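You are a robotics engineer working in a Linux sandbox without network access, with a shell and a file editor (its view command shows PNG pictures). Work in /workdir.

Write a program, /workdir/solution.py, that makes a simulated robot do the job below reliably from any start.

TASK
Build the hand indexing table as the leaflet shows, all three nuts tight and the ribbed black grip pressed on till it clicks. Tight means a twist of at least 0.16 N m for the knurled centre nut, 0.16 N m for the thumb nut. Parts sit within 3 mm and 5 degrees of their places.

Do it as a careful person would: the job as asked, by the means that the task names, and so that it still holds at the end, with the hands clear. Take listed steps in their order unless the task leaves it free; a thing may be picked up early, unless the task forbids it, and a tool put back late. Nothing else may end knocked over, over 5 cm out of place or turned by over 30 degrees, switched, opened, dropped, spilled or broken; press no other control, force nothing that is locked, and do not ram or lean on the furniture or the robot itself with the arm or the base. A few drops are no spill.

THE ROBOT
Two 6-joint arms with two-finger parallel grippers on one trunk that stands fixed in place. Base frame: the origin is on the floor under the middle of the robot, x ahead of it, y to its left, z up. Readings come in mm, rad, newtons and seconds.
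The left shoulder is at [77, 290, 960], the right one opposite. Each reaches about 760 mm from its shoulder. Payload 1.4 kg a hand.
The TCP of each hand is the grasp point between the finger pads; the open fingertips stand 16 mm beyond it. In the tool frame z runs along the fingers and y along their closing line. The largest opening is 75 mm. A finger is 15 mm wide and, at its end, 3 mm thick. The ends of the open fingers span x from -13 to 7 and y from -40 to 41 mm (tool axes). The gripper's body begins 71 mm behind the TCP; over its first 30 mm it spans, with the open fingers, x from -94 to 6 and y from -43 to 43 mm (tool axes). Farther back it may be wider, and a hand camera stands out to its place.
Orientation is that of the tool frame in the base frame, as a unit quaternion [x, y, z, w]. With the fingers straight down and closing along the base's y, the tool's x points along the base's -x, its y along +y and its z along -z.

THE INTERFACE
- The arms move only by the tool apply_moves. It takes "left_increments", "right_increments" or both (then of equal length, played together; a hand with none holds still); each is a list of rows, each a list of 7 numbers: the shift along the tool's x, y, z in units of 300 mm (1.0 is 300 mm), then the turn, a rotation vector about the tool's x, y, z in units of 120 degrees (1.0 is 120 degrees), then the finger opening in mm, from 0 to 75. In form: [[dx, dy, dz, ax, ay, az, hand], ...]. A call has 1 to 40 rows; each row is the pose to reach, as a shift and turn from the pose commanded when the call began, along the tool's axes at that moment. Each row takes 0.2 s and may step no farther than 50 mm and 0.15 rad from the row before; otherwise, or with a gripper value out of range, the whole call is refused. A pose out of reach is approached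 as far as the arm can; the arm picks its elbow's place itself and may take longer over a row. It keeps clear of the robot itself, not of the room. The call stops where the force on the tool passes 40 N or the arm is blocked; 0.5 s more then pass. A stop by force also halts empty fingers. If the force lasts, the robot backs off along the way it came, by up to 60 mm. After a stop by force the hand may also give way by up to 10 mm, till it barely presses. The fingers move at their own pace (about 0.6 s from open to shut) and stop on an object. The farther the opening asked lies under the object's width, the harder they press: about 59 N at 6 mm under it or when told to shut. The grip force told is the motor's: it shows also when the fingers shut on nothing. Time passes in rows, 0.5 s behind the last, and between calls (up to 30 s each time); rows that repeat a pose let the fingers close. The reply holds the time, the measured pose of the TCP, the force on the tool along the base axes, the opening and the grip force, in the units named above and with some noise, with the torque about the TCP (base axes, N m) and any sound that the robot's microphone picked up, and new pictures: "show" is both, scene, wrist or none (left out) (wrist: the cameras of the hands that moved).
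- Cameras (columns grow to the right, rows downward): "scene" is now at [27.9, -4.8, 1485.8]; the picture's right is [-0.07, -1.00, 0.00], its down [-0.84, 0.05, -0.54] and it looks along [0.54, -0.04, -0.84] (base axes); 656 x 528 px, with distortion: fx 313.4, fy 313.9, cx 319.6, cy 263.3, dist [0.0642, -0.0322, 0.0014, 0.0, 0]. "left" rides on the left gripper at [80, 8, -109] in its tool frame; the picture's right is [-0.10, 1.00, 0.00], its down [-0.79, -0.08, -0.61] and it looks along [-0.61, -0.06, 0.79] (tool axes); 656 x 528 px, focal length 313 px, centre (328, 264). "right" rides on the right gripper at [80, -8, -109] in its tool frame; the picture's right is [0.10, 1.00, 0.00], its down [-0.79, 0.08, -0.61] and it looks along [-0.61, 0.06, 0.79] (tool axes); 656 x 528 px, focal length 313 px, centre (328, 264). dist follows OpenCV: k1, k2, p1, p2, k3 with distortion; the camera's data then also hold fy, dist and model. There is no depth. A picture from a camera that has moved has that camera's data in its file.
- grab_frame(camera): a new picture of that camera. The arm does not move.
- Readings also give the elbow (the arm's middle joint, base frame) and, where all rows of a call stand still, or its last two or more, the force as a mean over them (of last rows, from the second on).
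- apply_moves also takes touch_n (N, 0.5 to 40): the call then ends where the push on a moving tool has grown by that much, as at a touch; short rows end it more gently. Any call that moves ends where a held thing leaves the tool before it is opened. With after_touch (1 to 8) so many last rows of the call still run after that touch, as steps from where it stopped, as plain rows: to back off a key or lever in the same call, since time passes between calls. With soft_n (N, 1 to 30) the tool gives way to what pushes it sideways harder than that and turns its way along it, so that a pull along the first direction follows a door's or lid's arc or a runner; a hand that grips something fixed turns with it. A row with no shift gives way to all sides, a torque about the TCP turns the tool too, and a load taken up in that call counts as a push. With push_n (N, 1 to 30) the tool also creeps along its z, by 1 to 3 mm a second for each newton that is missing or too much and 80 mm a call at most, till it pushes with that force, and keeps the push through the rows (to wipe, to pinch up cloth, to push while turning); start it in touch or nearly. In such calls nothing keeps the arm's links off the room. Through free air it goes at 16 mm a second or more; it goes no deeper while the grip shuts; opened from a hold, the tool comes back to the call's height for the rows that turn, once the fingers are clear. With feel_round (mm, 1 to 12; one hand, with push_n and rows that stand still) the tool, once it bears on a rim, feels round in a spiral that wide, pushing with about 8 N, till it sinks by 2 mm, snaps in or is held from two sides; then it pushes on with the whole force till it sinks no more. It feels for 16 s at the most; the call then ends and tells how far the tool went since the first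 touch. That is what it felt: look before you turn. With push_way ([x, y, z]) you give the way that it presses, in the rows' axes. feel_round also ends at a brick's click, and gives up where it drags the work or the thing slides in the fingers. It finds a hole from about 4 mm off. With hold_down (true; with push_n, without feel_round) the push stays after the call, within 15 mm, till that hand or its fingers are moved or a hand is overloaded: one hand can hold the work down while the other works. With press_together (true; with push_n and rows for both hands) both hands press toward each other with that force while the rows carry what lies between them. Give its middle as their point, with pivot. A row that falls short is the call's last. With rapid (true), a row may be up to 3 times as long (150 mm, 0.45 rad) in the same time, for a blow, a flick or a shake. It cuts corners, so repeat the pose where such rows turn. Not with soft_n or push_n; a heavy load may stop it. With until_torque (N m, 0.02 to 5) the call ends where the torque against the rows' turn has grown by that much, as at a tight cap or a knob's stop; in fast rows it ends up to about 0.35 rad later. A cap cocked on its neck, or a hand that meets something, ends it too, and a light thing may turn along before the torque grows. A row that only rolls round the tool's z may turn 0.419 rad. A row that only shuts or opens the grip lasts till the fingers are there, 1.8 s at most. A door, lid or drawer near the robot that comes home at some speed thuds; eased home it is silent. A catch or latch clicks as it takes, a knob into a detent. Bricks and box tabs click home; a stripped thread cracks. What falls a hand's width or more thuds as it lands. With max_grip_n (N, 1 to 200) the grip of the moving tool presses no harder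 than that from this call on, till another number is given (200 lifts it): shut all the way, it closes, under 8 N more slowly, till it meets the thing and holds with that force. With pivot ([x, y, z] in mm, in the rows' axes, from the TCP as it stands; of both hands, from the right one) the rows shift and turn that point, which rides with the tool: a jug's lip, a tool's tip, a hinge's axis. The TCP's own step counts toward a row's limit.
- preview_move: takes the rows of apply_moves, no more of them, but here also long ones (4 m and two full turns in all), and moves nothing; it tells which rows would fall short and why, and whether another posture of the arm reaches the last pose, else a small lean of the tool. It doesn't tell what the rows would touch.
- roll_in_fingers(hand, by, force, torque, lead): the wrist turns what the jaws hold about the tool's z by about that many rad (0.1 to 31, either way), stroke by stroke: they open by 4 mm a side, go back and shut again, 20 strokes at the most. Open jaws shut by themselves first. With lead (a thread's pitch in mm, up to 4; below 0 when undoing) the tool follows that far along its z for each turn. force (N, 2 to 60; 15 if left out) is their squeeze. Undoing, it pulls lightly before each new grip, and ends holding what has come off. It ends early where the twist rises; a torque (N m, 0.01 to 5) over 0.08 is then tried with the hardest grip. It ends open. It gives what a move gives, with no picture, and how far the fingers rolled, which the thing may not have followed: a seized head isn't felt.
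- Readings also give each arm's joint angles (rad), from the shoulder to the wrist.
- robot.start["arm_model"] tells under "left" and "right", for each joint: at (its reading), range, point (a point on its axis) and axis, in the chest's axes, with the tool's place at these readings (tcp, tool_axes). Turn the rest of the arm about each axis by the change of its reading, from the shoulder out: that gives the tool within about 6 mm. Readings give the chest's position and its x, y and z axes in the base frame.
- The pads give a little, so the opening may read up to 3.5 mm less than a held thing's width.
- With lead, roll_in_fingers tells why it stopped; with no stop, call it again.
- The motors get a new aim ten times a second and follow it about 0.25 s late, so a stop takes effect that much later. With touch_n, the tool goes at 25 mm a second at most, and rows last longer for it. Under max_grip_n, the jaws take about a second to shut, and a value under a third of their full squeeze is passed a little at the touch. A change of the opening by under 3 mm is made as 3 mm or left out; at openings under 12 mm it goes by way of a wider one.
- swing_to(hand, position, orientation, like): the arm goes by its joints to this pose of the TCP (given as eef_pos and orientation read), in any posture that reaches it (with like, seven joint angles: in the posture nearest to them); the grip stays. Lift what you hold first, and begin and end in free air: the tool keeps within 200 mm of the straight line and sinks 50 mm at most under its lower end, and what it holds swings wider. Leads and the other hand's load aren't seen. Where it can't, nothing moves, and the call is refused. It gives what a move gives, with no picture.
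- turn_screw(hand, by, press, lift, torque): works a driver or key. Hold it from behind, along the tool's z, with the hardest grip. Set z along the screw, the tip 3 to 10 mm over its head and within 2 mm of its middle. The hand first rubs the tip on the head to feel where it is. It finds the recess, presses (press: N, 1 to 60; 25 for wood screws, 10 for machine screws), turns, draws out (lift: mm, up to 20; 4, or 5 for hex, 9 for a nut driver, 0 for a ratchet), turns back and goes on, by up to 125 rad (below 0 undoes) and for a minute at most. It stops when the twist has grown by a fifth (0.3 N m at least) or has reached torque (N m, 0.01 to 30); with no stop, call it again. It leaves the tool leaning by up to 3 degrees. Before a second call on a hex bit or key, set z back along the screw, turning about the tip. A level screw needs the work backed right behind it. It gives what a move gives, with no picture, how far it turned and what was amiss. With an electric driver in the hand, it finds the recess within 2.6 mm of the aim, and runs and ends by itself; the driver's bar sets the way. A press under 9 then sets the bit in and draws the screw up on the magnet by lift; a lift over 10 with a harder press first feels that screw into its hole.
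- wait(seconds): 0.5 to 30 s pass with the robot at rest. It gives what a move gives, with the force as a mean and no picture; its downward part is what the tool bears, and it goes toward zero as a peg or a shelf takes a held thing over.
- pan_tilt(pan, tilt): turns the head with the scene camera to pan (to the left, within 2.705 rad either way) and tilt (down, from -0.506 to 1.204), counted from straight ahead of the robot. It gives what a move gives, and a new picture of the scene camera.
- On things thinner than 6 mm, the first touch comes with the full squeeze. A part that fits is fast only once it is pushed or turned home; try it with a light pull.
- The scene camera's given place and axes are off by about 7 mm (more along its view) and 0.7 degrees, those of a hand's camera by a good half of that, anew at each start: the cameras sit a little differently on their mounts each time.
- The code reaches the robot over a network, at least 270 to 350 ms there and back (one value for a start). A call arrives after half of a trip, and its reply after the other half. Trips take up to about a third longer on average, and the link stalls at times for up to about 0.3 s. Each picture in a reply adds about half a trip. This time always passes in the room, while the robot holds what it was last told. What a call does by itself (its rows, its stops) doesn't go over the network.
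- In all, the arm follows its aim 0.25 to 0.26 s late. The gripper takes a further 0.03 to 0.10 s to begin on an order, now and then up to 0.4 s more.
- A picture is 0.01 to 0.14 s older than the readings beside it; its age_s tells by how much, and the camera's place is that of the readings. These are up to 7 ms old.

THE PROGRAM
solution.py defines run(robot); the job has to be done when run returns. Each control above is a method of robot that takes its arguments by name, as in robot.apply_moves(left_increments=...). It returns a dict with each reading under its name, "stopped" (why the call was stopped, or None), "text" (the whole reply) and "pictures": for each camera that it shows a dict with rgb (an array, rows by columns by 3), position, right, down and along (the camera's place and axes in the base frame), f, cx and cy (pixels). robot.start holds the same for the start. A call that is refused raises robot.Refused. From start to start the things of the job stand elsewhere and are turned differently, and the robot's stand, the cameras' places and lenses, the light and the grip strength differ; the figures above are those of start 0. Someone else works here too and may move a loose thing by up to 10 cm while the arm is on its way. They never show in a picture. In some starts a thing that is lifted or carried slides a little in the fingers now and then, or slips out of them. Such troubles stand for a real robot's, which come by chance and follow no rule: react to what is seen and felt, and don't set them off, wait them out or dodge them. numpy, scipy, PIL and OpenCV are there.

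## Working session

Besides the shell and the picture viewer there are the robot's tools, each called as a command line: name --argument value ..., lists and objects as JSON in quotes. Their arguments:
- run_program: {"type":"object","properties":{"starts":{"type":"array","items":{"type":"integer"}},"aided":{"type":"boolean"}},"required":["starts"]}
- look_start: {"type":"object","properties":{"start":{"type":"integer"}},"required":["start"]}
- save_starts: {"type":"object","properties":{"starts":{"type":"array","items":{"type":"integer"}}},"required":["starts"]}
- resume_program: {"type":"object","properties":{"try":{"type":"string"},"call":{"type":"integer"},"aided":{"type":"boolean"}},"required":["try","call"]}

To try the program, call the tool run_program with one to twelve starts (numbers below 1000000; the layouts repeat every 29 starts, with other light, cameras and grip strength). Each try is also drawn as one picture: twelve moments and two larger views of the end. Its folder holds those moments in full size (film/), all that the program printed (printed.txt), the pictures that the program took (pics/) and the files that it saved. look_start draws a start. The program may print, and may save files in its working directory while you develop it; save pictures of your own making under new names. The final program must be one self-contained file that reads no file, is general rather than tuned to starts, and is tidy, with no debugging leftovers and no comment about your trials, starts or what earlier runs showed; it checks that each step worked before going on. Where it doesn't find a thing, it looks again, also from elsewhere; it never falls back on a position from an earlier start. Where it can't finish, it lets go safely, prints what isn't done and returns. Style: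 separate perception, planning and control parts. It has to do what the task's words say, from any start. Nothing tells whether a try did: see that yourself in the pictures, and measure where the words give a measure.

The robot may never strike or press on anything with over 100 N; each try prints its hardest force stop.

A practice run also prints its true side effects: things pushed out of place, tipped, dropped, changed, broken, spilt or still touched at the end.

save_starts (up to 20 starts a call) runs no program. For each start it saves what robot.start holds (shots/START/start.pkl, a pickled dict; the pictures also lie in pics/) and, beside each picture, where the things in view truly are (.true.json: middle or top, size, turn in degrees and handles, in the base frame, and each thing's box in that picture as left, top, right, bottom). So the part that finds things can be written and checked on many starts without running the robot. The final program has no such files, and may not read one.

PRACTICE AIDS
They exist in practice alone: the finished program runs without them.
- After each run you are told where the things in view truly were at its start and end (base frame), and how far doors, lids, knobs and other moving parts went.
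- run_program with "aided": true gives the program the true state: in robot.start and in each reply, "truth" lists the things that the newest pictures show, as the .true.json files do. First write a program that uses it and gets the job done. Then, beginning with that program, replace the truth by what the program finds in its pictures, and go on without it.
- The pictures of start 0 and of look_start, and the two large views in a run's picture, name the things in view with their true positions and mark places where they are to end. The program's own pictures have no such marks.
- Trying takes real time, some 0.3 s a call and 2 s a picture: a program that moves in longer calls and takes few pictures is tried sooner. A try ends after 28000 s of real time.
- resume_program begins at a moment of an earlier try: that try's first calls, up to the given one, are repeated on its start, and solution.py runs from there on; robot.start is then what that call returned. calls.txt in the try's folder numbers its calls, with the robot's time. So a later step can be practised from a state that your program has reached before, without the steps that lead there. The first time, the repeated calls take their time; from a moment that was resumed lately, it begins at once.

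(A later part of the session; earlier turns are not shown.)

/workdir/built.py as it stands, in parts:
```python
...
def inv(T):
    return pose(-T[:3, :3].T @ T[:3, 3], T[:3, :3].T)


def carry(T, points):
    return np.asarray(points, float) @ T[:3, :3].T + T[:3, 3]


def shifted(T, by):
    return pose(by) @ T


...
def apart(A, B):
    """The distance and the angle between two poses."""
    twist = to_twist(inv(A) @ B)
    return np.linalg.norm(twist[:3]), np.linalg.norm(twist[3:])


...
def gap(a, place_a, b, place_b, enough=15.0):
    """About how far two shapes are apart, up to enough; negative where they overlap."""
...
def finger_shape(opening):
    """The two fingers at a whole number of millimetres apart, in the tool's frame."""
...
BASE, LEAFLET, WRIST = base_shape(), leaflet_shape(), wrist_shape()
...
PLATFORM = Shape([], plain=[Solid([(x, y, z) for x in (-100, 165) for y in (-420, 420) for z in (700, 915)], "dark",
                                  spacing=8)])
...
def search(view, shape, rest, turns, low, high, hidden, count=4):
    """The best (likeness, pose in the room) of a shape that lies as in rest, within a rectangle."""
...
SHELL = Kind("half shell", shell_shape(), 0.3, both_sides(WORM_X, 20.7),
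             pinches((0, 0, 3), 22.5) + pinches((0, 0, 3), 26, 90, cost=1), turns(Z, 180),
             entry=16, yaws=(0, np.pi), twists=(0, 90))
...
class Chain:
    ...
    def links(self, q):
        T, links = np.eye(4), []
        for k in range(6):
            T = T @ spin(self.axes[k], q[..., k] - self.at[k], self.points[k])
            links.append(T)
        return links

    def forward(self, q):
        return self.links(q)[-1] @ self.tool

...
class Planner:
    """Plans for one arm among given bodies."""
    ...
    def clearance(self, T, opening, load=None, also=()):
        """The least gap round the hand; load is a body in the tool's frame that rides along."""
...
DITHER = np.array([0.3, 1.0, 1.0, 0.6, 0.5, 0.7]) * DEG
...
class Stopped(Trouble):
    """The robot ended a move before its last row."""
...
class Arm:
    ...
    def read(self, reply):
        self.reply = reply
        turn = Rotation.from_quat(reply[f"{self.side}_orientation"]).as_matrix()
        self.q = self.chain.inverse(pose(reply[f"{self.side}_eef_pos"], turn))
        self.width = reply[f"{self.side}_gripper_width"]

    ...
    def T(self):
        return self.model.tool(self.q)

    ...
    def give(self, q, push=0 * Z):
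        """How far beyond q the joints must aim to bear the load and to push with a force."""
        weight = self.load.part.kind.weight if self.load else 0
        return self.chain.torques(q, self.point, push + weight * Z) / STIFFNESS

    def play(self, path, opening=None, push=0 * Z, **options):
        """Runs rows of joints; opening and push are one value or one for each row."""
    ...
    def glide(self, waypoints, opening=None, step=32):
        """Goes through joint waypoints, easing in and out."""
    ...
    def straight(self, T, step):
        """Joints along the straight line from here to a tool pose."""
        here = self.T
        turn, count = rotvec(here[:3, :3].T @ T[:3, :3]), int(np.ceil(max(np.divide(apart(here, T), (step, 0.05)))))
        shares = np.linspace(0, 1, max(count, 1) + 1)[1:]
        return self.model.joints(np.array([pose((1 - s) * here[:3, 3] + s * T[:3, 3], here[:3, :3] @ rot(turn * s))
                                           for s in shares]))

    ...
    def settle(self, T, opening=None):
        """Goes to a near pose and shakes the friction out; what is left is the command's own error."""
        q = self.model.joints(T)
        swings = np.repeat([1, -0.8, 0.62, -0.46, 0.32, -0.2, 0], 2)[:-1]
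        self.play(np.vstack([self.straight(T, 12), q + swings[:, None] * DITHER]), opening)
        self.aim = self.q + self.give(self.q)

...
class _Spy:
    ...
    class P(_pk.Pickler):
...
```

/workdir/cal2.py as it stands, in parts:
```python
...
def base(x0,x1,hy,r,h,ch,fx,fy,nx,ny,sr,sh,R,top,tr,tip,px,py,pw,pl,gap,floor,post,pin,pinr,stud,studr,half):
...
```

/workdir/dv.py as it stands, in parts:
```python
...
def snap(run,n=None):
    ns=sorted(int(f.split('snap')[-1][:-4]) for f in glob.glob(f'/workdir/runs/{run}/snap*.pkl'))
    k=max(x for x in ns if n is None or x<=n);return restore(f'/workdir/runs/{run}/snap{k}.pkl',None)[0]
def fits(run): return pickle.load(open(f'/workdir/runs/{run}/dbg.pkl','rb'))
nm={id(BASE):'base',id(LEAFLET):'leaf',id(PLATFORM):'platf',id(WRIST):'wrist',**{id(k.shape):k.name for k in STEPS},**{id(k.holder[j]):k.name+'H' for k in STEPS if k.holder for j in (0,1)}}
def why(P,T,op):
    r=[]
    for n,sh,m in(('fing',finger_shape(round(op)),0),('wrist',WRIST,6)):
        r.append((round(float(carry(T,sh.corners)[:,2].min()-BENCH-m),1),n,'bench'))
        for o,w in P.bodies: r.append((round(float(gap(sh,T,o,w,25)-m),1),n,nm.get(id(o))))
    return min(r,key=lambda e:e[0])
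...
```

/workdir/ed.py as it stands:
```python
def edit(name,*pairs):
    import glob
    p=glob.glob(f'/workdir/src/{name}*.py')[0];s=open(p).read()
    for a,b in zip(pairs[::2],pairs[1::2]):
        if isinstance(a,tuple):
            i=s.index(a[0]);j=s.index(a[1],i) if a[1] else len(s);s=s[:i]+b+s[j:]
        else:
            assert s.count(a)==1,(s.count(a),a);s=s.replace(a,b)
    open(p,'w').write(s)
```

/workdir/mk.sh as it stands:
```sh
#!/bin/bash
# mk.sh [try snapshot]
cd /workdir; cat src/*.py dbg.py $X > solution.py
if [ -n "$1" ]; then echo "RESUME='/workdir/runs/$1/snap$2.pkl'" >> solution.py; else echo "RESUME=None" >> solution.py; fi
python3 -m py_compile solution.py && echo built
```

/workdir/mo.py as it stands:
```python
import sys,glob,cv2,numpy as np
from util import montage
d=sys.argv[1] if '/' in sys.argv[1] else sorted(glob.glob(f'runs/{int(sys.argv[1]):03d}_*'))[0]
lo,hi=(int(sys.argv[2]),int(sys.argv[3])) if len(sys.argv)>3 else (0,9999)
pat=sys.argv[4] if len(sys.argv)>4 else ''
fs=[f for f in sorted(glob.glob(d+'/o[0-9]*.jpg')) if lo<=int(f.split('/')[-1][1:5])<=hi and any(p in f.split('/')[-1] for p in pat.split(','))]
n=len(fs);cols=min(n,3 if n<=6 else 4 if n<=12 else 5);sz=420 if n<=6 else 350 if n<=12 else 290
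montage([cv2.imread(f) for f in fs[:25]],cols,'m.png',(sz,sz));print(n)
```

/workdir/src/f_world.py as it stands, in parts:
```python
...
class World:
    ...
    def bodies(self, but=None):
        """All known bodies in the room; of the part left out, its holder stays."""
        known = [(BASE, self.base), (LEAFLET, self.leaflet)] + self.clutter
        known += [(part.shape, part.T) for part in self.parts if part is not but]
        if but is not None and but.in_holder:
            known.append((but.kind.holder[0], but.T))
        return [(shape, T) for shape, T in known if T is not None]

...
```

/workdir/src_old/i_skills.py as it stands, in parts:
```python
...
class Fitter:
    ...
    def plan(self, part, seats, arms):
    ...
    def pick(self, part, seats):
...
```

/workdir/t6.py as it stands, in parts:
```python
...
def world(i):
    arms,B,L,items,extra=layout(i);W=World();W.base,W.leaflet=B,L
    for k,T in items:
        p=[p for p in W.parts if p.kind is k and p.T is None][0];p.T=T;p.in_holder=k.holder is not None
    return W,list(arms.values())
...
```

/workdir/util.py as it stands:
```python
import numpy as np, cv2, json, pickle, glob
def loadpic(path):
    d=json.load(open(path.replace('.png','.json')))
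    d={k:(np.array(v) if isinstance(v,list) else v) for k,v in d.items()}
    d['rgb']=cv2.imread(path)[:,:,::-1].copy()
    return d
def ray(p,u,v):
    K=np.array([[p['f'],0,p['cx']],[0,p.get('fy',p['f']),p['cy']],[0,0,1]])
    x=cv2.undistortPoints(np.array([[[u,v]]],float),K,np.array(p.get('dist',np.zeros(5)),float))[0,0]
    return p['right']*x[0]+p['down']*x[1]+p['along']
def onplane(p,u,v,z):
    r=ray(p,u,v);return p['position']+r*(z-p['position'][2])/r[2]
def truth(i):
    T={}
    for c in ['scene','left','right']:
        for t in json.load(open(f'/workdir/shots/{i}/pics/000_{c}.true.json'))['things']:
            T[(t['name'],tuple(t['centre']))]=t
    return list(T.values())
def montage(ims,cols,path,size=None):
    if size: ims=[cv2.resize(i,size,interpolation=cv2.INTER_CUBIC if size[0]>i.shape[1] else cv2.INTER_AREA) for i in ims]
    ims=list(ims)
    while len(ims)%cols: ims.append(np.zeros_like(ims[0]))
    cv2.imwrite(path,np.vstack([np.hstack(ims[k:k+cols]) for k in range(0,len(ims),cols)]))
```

View /workdir/runs/026_start40/film.png

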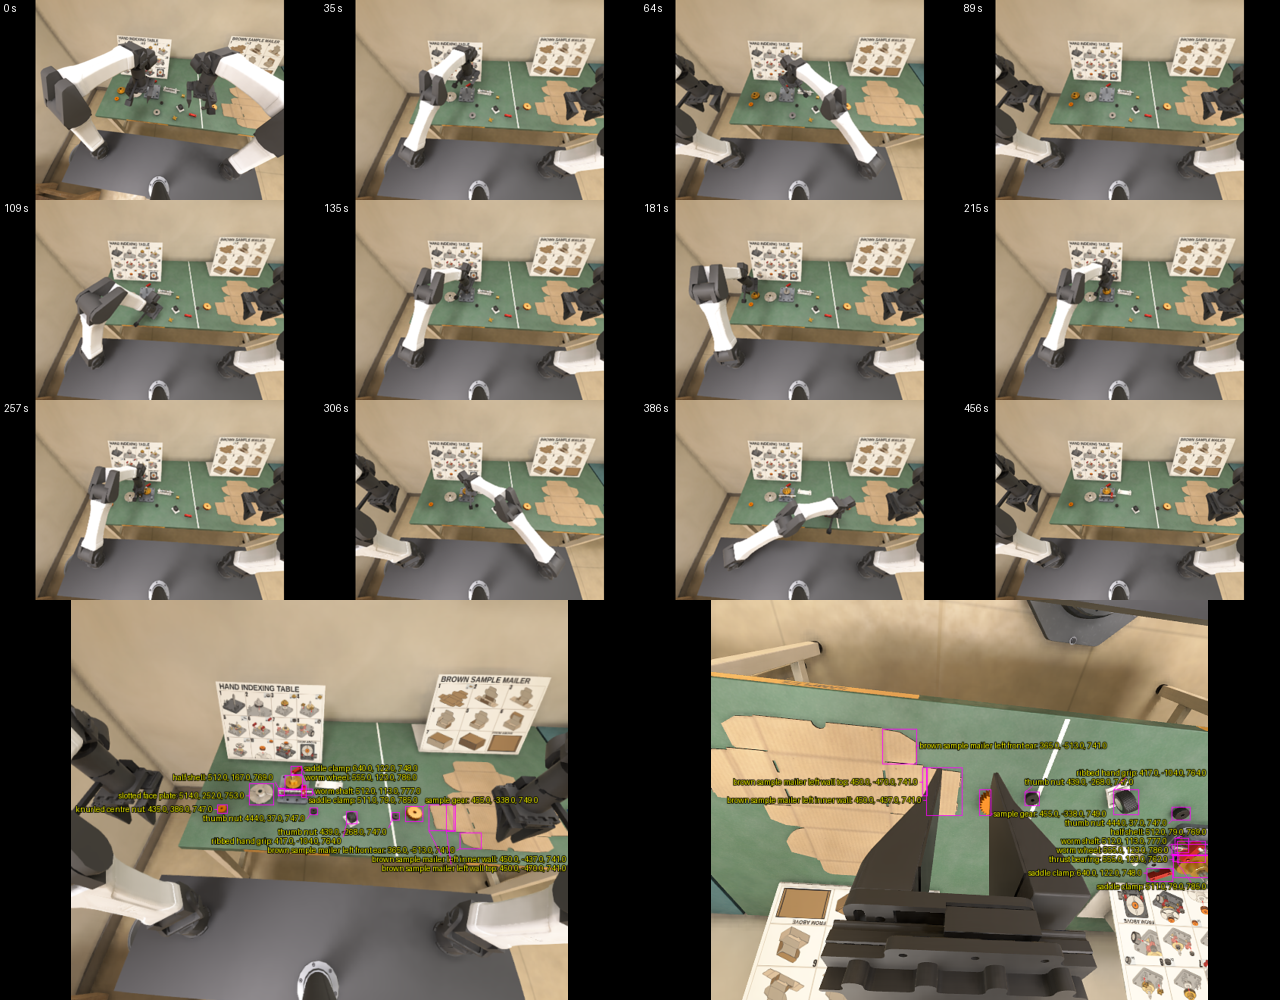

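```bash
cd /workdir; export OMP_NUM_THREADS=1 OPENBLAS_NUM_THREADS=1; grep -h "settle" runs/02[56]_*/log.txt | awk '{print}' | python3 -c "
import sys,re,numpy as np
E=[]
for l in sys.stdin:
    m=re.search(r'err \[(.*?)\]',l);E.append(np.linalg.norm([float(x) for x in m.group(1).split()]))
print(len(E),np.percentile(E,[50,90,95,99,100]))"
for r in runs/02[56]_*; do grep "settle" $r/log.txt | python3 -c "
import sys,re,numpy as np
for l in sys.stdin:
    m=re.search(r'err \[(.*?)\]',l)
    if np.linalg.norm([float(x) for x in m.group(1).split()])>6: print('$r',l.strip())"; done
cat > t14.py <<'E'
from dv import *
run='026_start32';F,R=fits(run);J=snap(run,380)
calls=[(n,k,r) for n,k,r in R if n!='preview_move']
for i in (378,379,380,381,382,383,384,438,439,440,441,442,443,444):
    n,k,r=calls[i-1]
    print(i,n,len(k.get('left_increments',[])),r['time'],r['left_eef_pos'],np.array(r['left_joint angles']),r['left_wrist_force'],r['stopped'])
    if i in(381,441): print(np.array(k['left_increments'])[-1]*[300,300,300,120,120,120,1]); print(r['text'][:900])
ch=J.hands.arms[0].chain;print(ch.limits,ch.at,ch.crook)
E
python3 t14.py
```

```text
371 [ 1.88679623  3.6796739   4.28131909  6.77229438 20.99476125]
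runs/026_start32 [381]   settle l err [-20.1   5.9  -1.4] extra weight -8.15 w 51.1
runs/026_start32 [441]   settle l err [15.1 -4.3  2.9] extra weight 11.54 w 41.1
runs/026_start39 [96]   settle r err [5.  0.5 4.8] extra weight 0.37 w 42.7
runs/026_start39 [322]   settle r err [3.3 3.8 4.5] extra weight 1.20 w 59.5
runs/026_start42 [414]   settle l err [2.  0.8 6. ] extra weight -2.54 w 41.9
runs/026_start44 [357]   settle r err [3.4 5.9 0.4] extra weight 1.90 w 59.7Traceback (most recent call last):
  File "/workdir/t14.py", line 6, in <module>
    print(i,n,len(k.get('left_increments',[])),r['time'],r['left_eef_pos'],np.array(r['left_joint angles']),r['left_wrist_force'],r['stopped'])
                                               ~^^^^^^^^
KeyError: 'time'
```

```bash
cd /workdir; python3 mo.py runs/026_start32 378 415 part,base
```

```text
23
```

View /workdir/m.png

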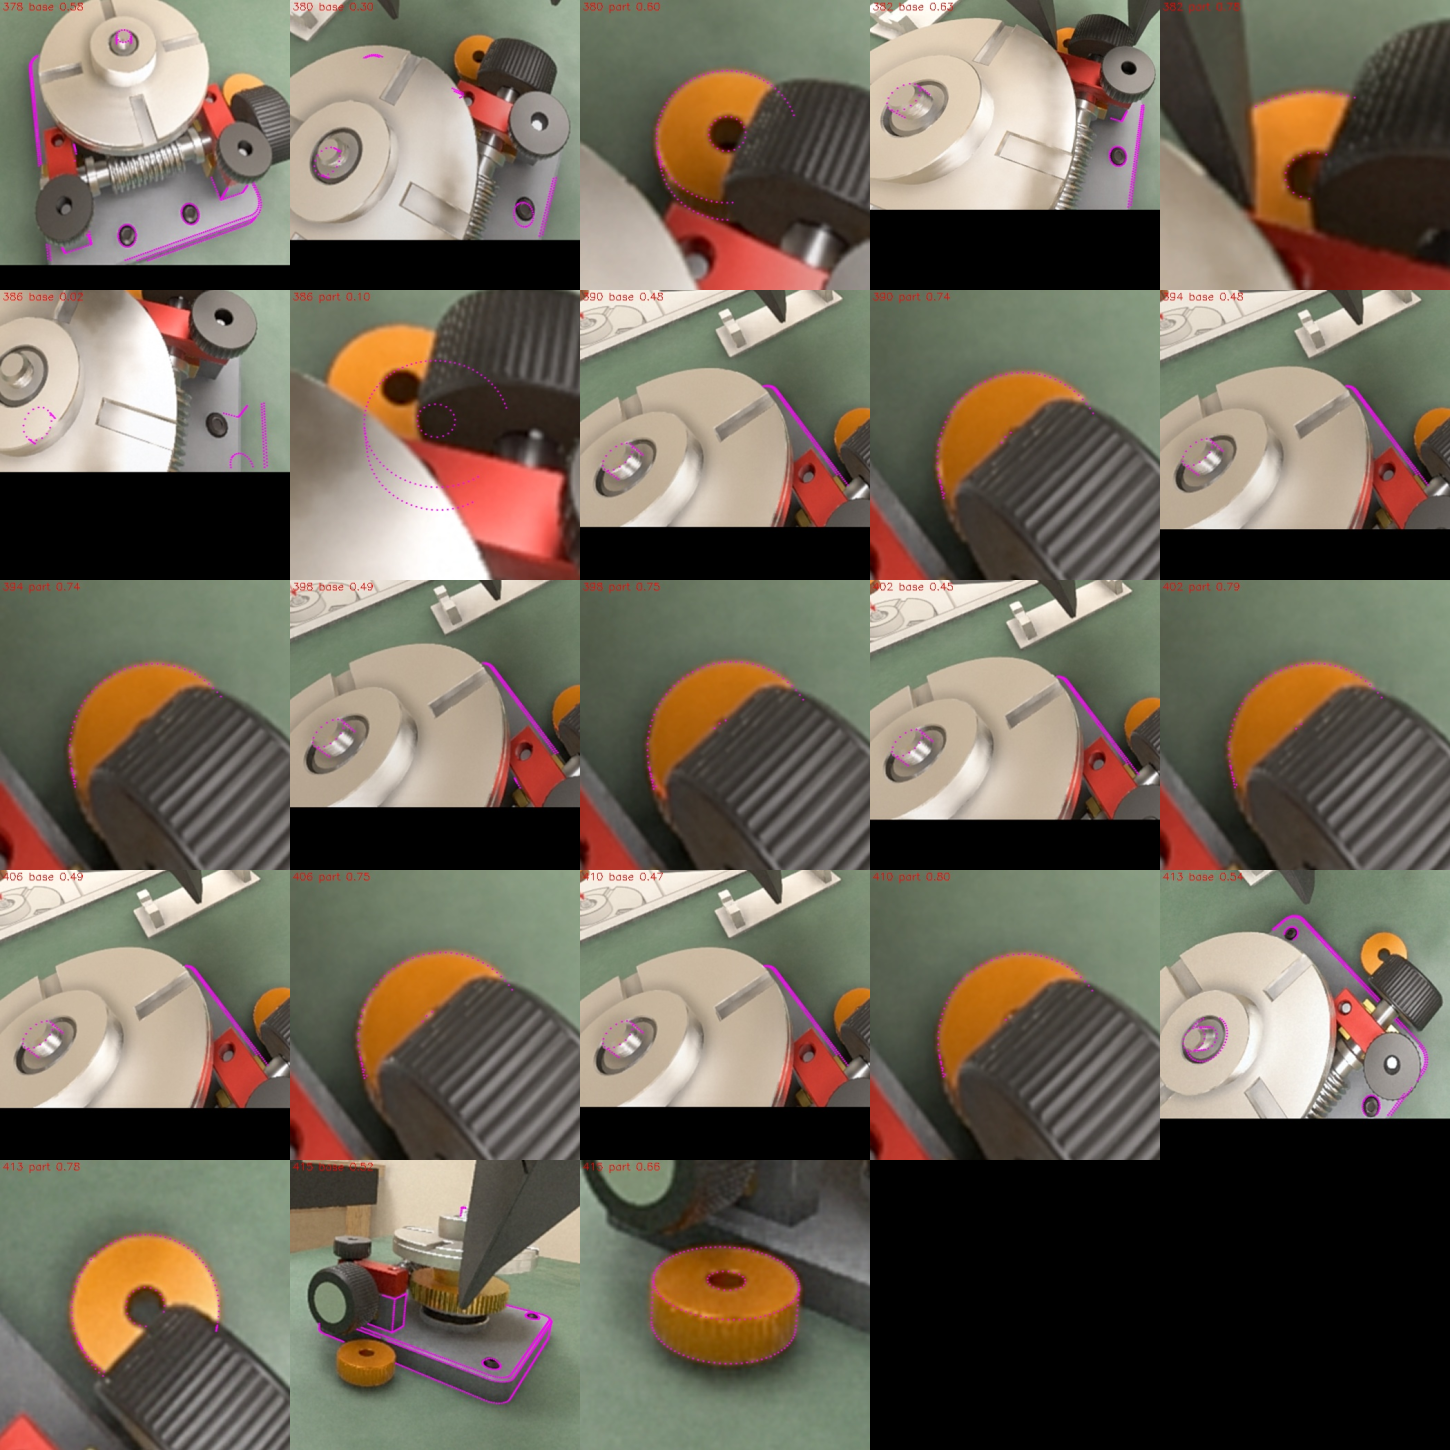

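```bash
cd /workdir; export OMP_NUM_THREADS=1 OPENBLAS_NUM_THREADS=1; cat > t14.py <<'E'
from dv import *
run='026_start32';F,R=fits(run);J=snap(run,380)
calls=[(n,k,r) for n,k,r in R if n!='preview_move']
for i in (378,379,380,381,382,383,384,385,386,438,439,440,441,442,443,444):
    n,k,r=calls[i-1]
    if n=='grab_frame': continue
    print(i,n,len(k.get('left_increments',[])),r['left_eef_pos'],np.array(r['left_joint angles']),r['left_wrist_force'],r['left_wrist_torque'],r['stopped'])
ch=J.hands.arms[0].chain;print(ch.limits,ch.at,ch.crook)
arm=J.hands.arms[0];W=J.world
print('base',W.base[:3,3],'leaf',W.leaflet[:3,3])
nut=W.parts[-1];print(nut.T[:3,3])
f=[f for f in F if f['n']==382][0];T=f['cam']@inv(f['mount']);print(T);P=Planner(arm,W.bodies());print(why(P,T,51))
for n,sh in(('fing',finger_shape(51)),('wrist',WRIST)):
    print(n,sorted((round(float(gap(sh,T,o,w,40)),1),nm.get(id(o))) for o,w in P.bodies)[:4])
E
python3 t14.py; ls runs/026_start32/film; tail -30 runs/026_start32/calls.txt | head -3; sed -n 378,386p runs/026_start32/calls.txt | cut -c1-200
```

```text
379 apply_moves 13 [450.8, 45.2, 837.6] [ 0.63  1.21  0.    0.51  1.47  1.61 -0.45] [2.1, -1.1, 0.3] [0.0, -0.01, -0.02] None
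381 apply_moves 17 [428.5, 51.9, 789.7] [ 0.64  1.1   0.    0.93  1.2   1.54 -0.59] [-2.1, 0.9, -0.2] [0.05, 0.04, -0.01] None
383 apply_moves 4 [428.5, 51.9, 789.6] [ 0.64  1.1   0.    0.93  1.2   1.54 -0.59] [-3.2, 0.1, 0.3] [0.02, 0.04, -0.02] None
384 apply_moves 7 [471.5, 39.7, 818.0] [ 0.61  1.22  0.    0.56  1.35  1.55 -0.62] [2.8, -2.4, 0.3] [-0.01, 0.04, -0.03] None
385 apply_moves 3 [471.7, 42.2, 835.4] [ 0.62  1.    0.    0.91  1.12  1.58 -0.61] [0.0, -0.1, 1.1] [-0.05, 0.02, 0.01] None
438 apply_moves 0 [268.9, 435.1, 975.5] [-0.5   0.07  0.    1.77  1.32  1.55 -0.55] [0.3, -0.2, -0.1] [0.01, 0.0, 0.02] None
439 apply_moves 15 [468.5, 127.1, 890.7] [ 0.42  0.81  0.    1.04  1.19  1.61 -0.06] [-0.2, -0.2, 0.0] [0.01, -0.02, -0.01] None
441 apply_moves 15 [473.2, 124.0, 872.3] [ 0.42  0.83  0.    1.07  1.13  1.61 -0.06] [-1.8, 0.6, -0.2] [-0.02, -0.01, 0.03] None
443 apply_moves 6 [456.4, 128.6, 850.6] [ 0.43  0.88  0.    1.07  1.18  1.61 -0.05] [-2.8, 1.3, -0.2] [0.0, -0.01, 0.01] None
444 apply_moves 14 [454.9, 126.9, 845.1] [0.36 0.78 0.   1.26 1.18 1.71 1.58] [1.3, -0.5, 0.1] [-0.01, -0.01, -0.01] None
[[-2.58  3.02]
 [-1.54  2.06]
 [ 0.03  3.05]
 [-1.54  1.54]
 [ 0.03  3.11]
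 [-2.06  2.06]] [0.23 0.17 1.58 1.41 1.56 0.23] 1.3391785145247306
base [452.04 115.05 740.  ] leaf [639.62  94.89 740.  ]
[437.22  31.77 740.  ]
[[ -0.37   0.93  -0.05 417.02]
 [  0.93   0.37  -0.05  36.55]
 [ -0.03  -0.07  -1.   786.01]
 [  0.     0.     0.     1.  ]]
(0.3, 'fing', 'hand grip')
fing [(0.3, 'hand grip'), (7.1, 'face plate'), (10.5, 'saddle clamp'), (10.8, 'base')]
wrist [(28.7, 'face plate'), (38.0, 'thumb nut'), (40.0, 'base'), (40.0, 'centre nut')]
00_0s.png
01_61s.png
02_123s.png
03_187s.png
04_273s.png
05_429s.png
06_591s.png
07_925s.png
08_1089s.png
09_1137s.png
10_1238s.png
11_1432s.png
453 1317.8 s apply_moves
454 1324.5 s apply_moves
455 1326.0 s apply_moves
378 1082.0 s grab_frame
379 1089.0 s apply_moves
380 1089.5 s grab_frame
381 1095.6 s apply_moves
382 1096.0 s grab_frame
383 1098.3 s apply_moves
384 1100.9 s apply_moves
385 1104.1 s apply_moves
386 1104.5 s grab_frame
```

```bash
cd /workdir; export OMP_NUM_THREADS=1 OPENBLAS_NUM_THREADS=1; cat > t14.py <<'E'
from dv import *
run='026_start44';F,R=fits(run);J=snap(run,138)
calls=[(n,k,r) for n,k,r in R if n!='preview_move']
arm=J.hands.arms[1]
print([p.T[:2,3] for p in J.world.parts if p.kind is SHELL], arm.chain.points[0])
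for i in (137,139,140,142,143,145,147):
    n,k,r=calls[i-1]
    if n=='grab_frame': continue
    arm.read(r);T=arm.chain.forward(arm.q)
    print(i,n,r['right_eef_pos'],np.array(r['right_joint angles']),'cam',carry(T,[80,0,-109]),'gap',gap(WRIST,T,PLATFORM,np.eye(4),200),'wrist',[carry(L,p) for L,p in zip(arm.chain.links(arm.q),arm.chain.points)][2:5])
E
python3 t14.py; python3 - <<'E'
import pickle
for i,(B,L) in enumerate(pickle.load(open('/workdir/layouts.pkl','rb')).values() if isinstance(pickle.load(open('/workdir/layouts.pkl','rb')),dict) else pickle.load(open('/workdir/layouts.pkl','rb'))): print(i,B[:2,3].round(),L[:2,3].round(),end=';')
E
```

```text
[array([221.43, 169.64]), array([401.13, 113.33])] [  60.  -300.   919.3]
137 apply_moves [247.1, 147.9, 833.4] [ 1.16  0.92  0.    1.06  1.    1.35 -0.75] cam [288.75  50.68 917.63] gap 12.96437990802093 wrist [array([ 151.59,  -88.91, 1120.05]), array([ 250.55,  139.33, 1078.25]), array([ 270.71,  185.8 , 1011.43])]
139 apply_moves [241.6, 158.8, 796.8] [ 1.2   1.08  0.    0.9   1.05  1.42 -0.67] cam [275.74  66.78 889.79] gap 11.485743144425669 wrist [array([ 152.01,  -64.47, 1084.58]), array([ 242.39,  167.07, 1041.58]), array([259.6 , 211.13, 972.34])]
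140 apply_moves [243.9, 140.6, 828.7] [ 1.16  0.9   0.    1.11  0.98  1.37 -0.69] cam [280.13  42.6  914.51] gap 13.814126869977486 wrist [array([ 150.25,  -91.77, 1124.11]), array([ 248.47,  135.  , 1073.52]), array([ 268.46,  181.13, 1006.41])]
142 apply_moves [240.5, 147.9, 787.9] [ 1.18  0.98  0.    1.13  0.88  1.38 -0.67] cam [275.25  50.31 874.79] gap 14.058278033521702 wrist [array([ 152.35,  -78.56, 1106.24]), array([ 245.17,  144.17, 1032.71]), array([264.42, 190.34, 965.42])]
143 apply_moves [247.5, 135.4, 823.6] [ 1.13  0.82  0.    1.28  0.82  1.3  -0.7 ] cam [284.42  30.19 900.07] gap 19.610299390784633 wrist [array([ 151.44, -106.71, 1139.44]), array([ 254.73,  111.75, 1067.07]), array([ 277.93,  160.82, 1003.16])]
145 apply_moves [243.4, 151.6, 786.3] [ 1.15  0.92  0.    1.25  0.74  1.31 -0.68] cam [280.51  45.99 862.13] gap 19.655938167627482 wrist [array([ 154.39,  -89.18, 1118.88]), array([ 250.74,  126.15, 1029.54]), array([273.18, 176.3 , 966.19])]
147 apply_moves [241.0, 161.7, 765.0] [ 1.16  0.99  0.    1.22  0.7   1.31 -0.67] cam [277.9   55.74 840.43] gap 16.88301909596163 wrist [array([ 155.4 ,  -79.08, 1105.16]), array([ 247.64,  134.69, 1008.07]), array([269.66, 185.67, 945.25])]
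0 [557.  24.] [707.  82.];1 [440. -16.] [611.  72.];2 [463. 127.] [657. 139.];3 [438. 120.] [621. 101.];4 [553. 125.] [752.  63.];5 [462. 173.] [629.  39.];6 [553.  79.] [735. 102.];7 [449.  78.] [600.  71.];8 [513. -26.] [664. -94.];9 [495.  74.] [666.  52.];10 [536.  26.] [699. -95.];11 [556. 129.] [698. 233.];12 [539. 186.] [713. 111.];13 [495.  22.] [ 721. -181.];14 [445.  79.] [639. -73.];15 [511.  79.] [695.  -9.];16 [446.  25.] [550.   9.];17 [506.  30.] [697. -98.];18 [442.  14.] [616.  80.];19 [490. 126.] [675.  58.];20 [570. 134.] [711.  29.];21 [546.  14.] [731.  -2.];22 [517. 125.] [724. 113.];23 [555. 121.] [731. 191.];24 [481.  21.] [707. -54.];25 [444. -25.] [ 567. -189.];
```

```bash
cd /workdir; export OMP_NUM_THREADS=1 OPENBLAS_NUM_THREADS=1; python3 - <<'E'
from ed import edit
edit('b','for x in (-100, 165) for y','for x in (-100, 173) for y')
edit('h','''        self.play(np.vstack([self.straight(T, 12), q + swings[:, None] * DITHER]), opening)
        self.aim = self.q + self.give(self.q)
''','''        self.play(np.vstack([self.straight(T, 12), q + swings[:, None] * DITHER]), opening)
        if apart(self.T, T)[0] > 12:
            raise Stopped(f"the {self.side} hand is held off its way")
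        self.trust_readings()

    def trust_readings(self):
        """Takes the place where the free arm has come to rest for the one that it was told."""
        self.aim = self.q + self.give(self.q)
''','''                self.aim = self.q + self.give(self.q)
                raise Stopped''','''                self.trust_readings()
                raise Stopped''')
edit('i','''        arm.glide(route, opening)
''','''        arm.glide(route, opening)
        if apart(arm.T, T)[0] > 10:
            arm.trust_readings()
''','''        arm.settle(shifted(plan.pick.T, 28 * plan.pick.back), plan.pick.opening)
''','''        stops = [shifted(plan.pick.T, d * plan.pick.back) for d in (28, 42, 56, 70)]
        planner = self.planner(arm)
        arm.settle(next((T for T in stops if planner.clearance(T, plan.pick.opening) > 6), stops[-1]), plan.pick.opening)
''')
edit('j','ATTEMPTS = 12','ATTEMPTS = 6')
E
./mk.sh
```

```text
built
```

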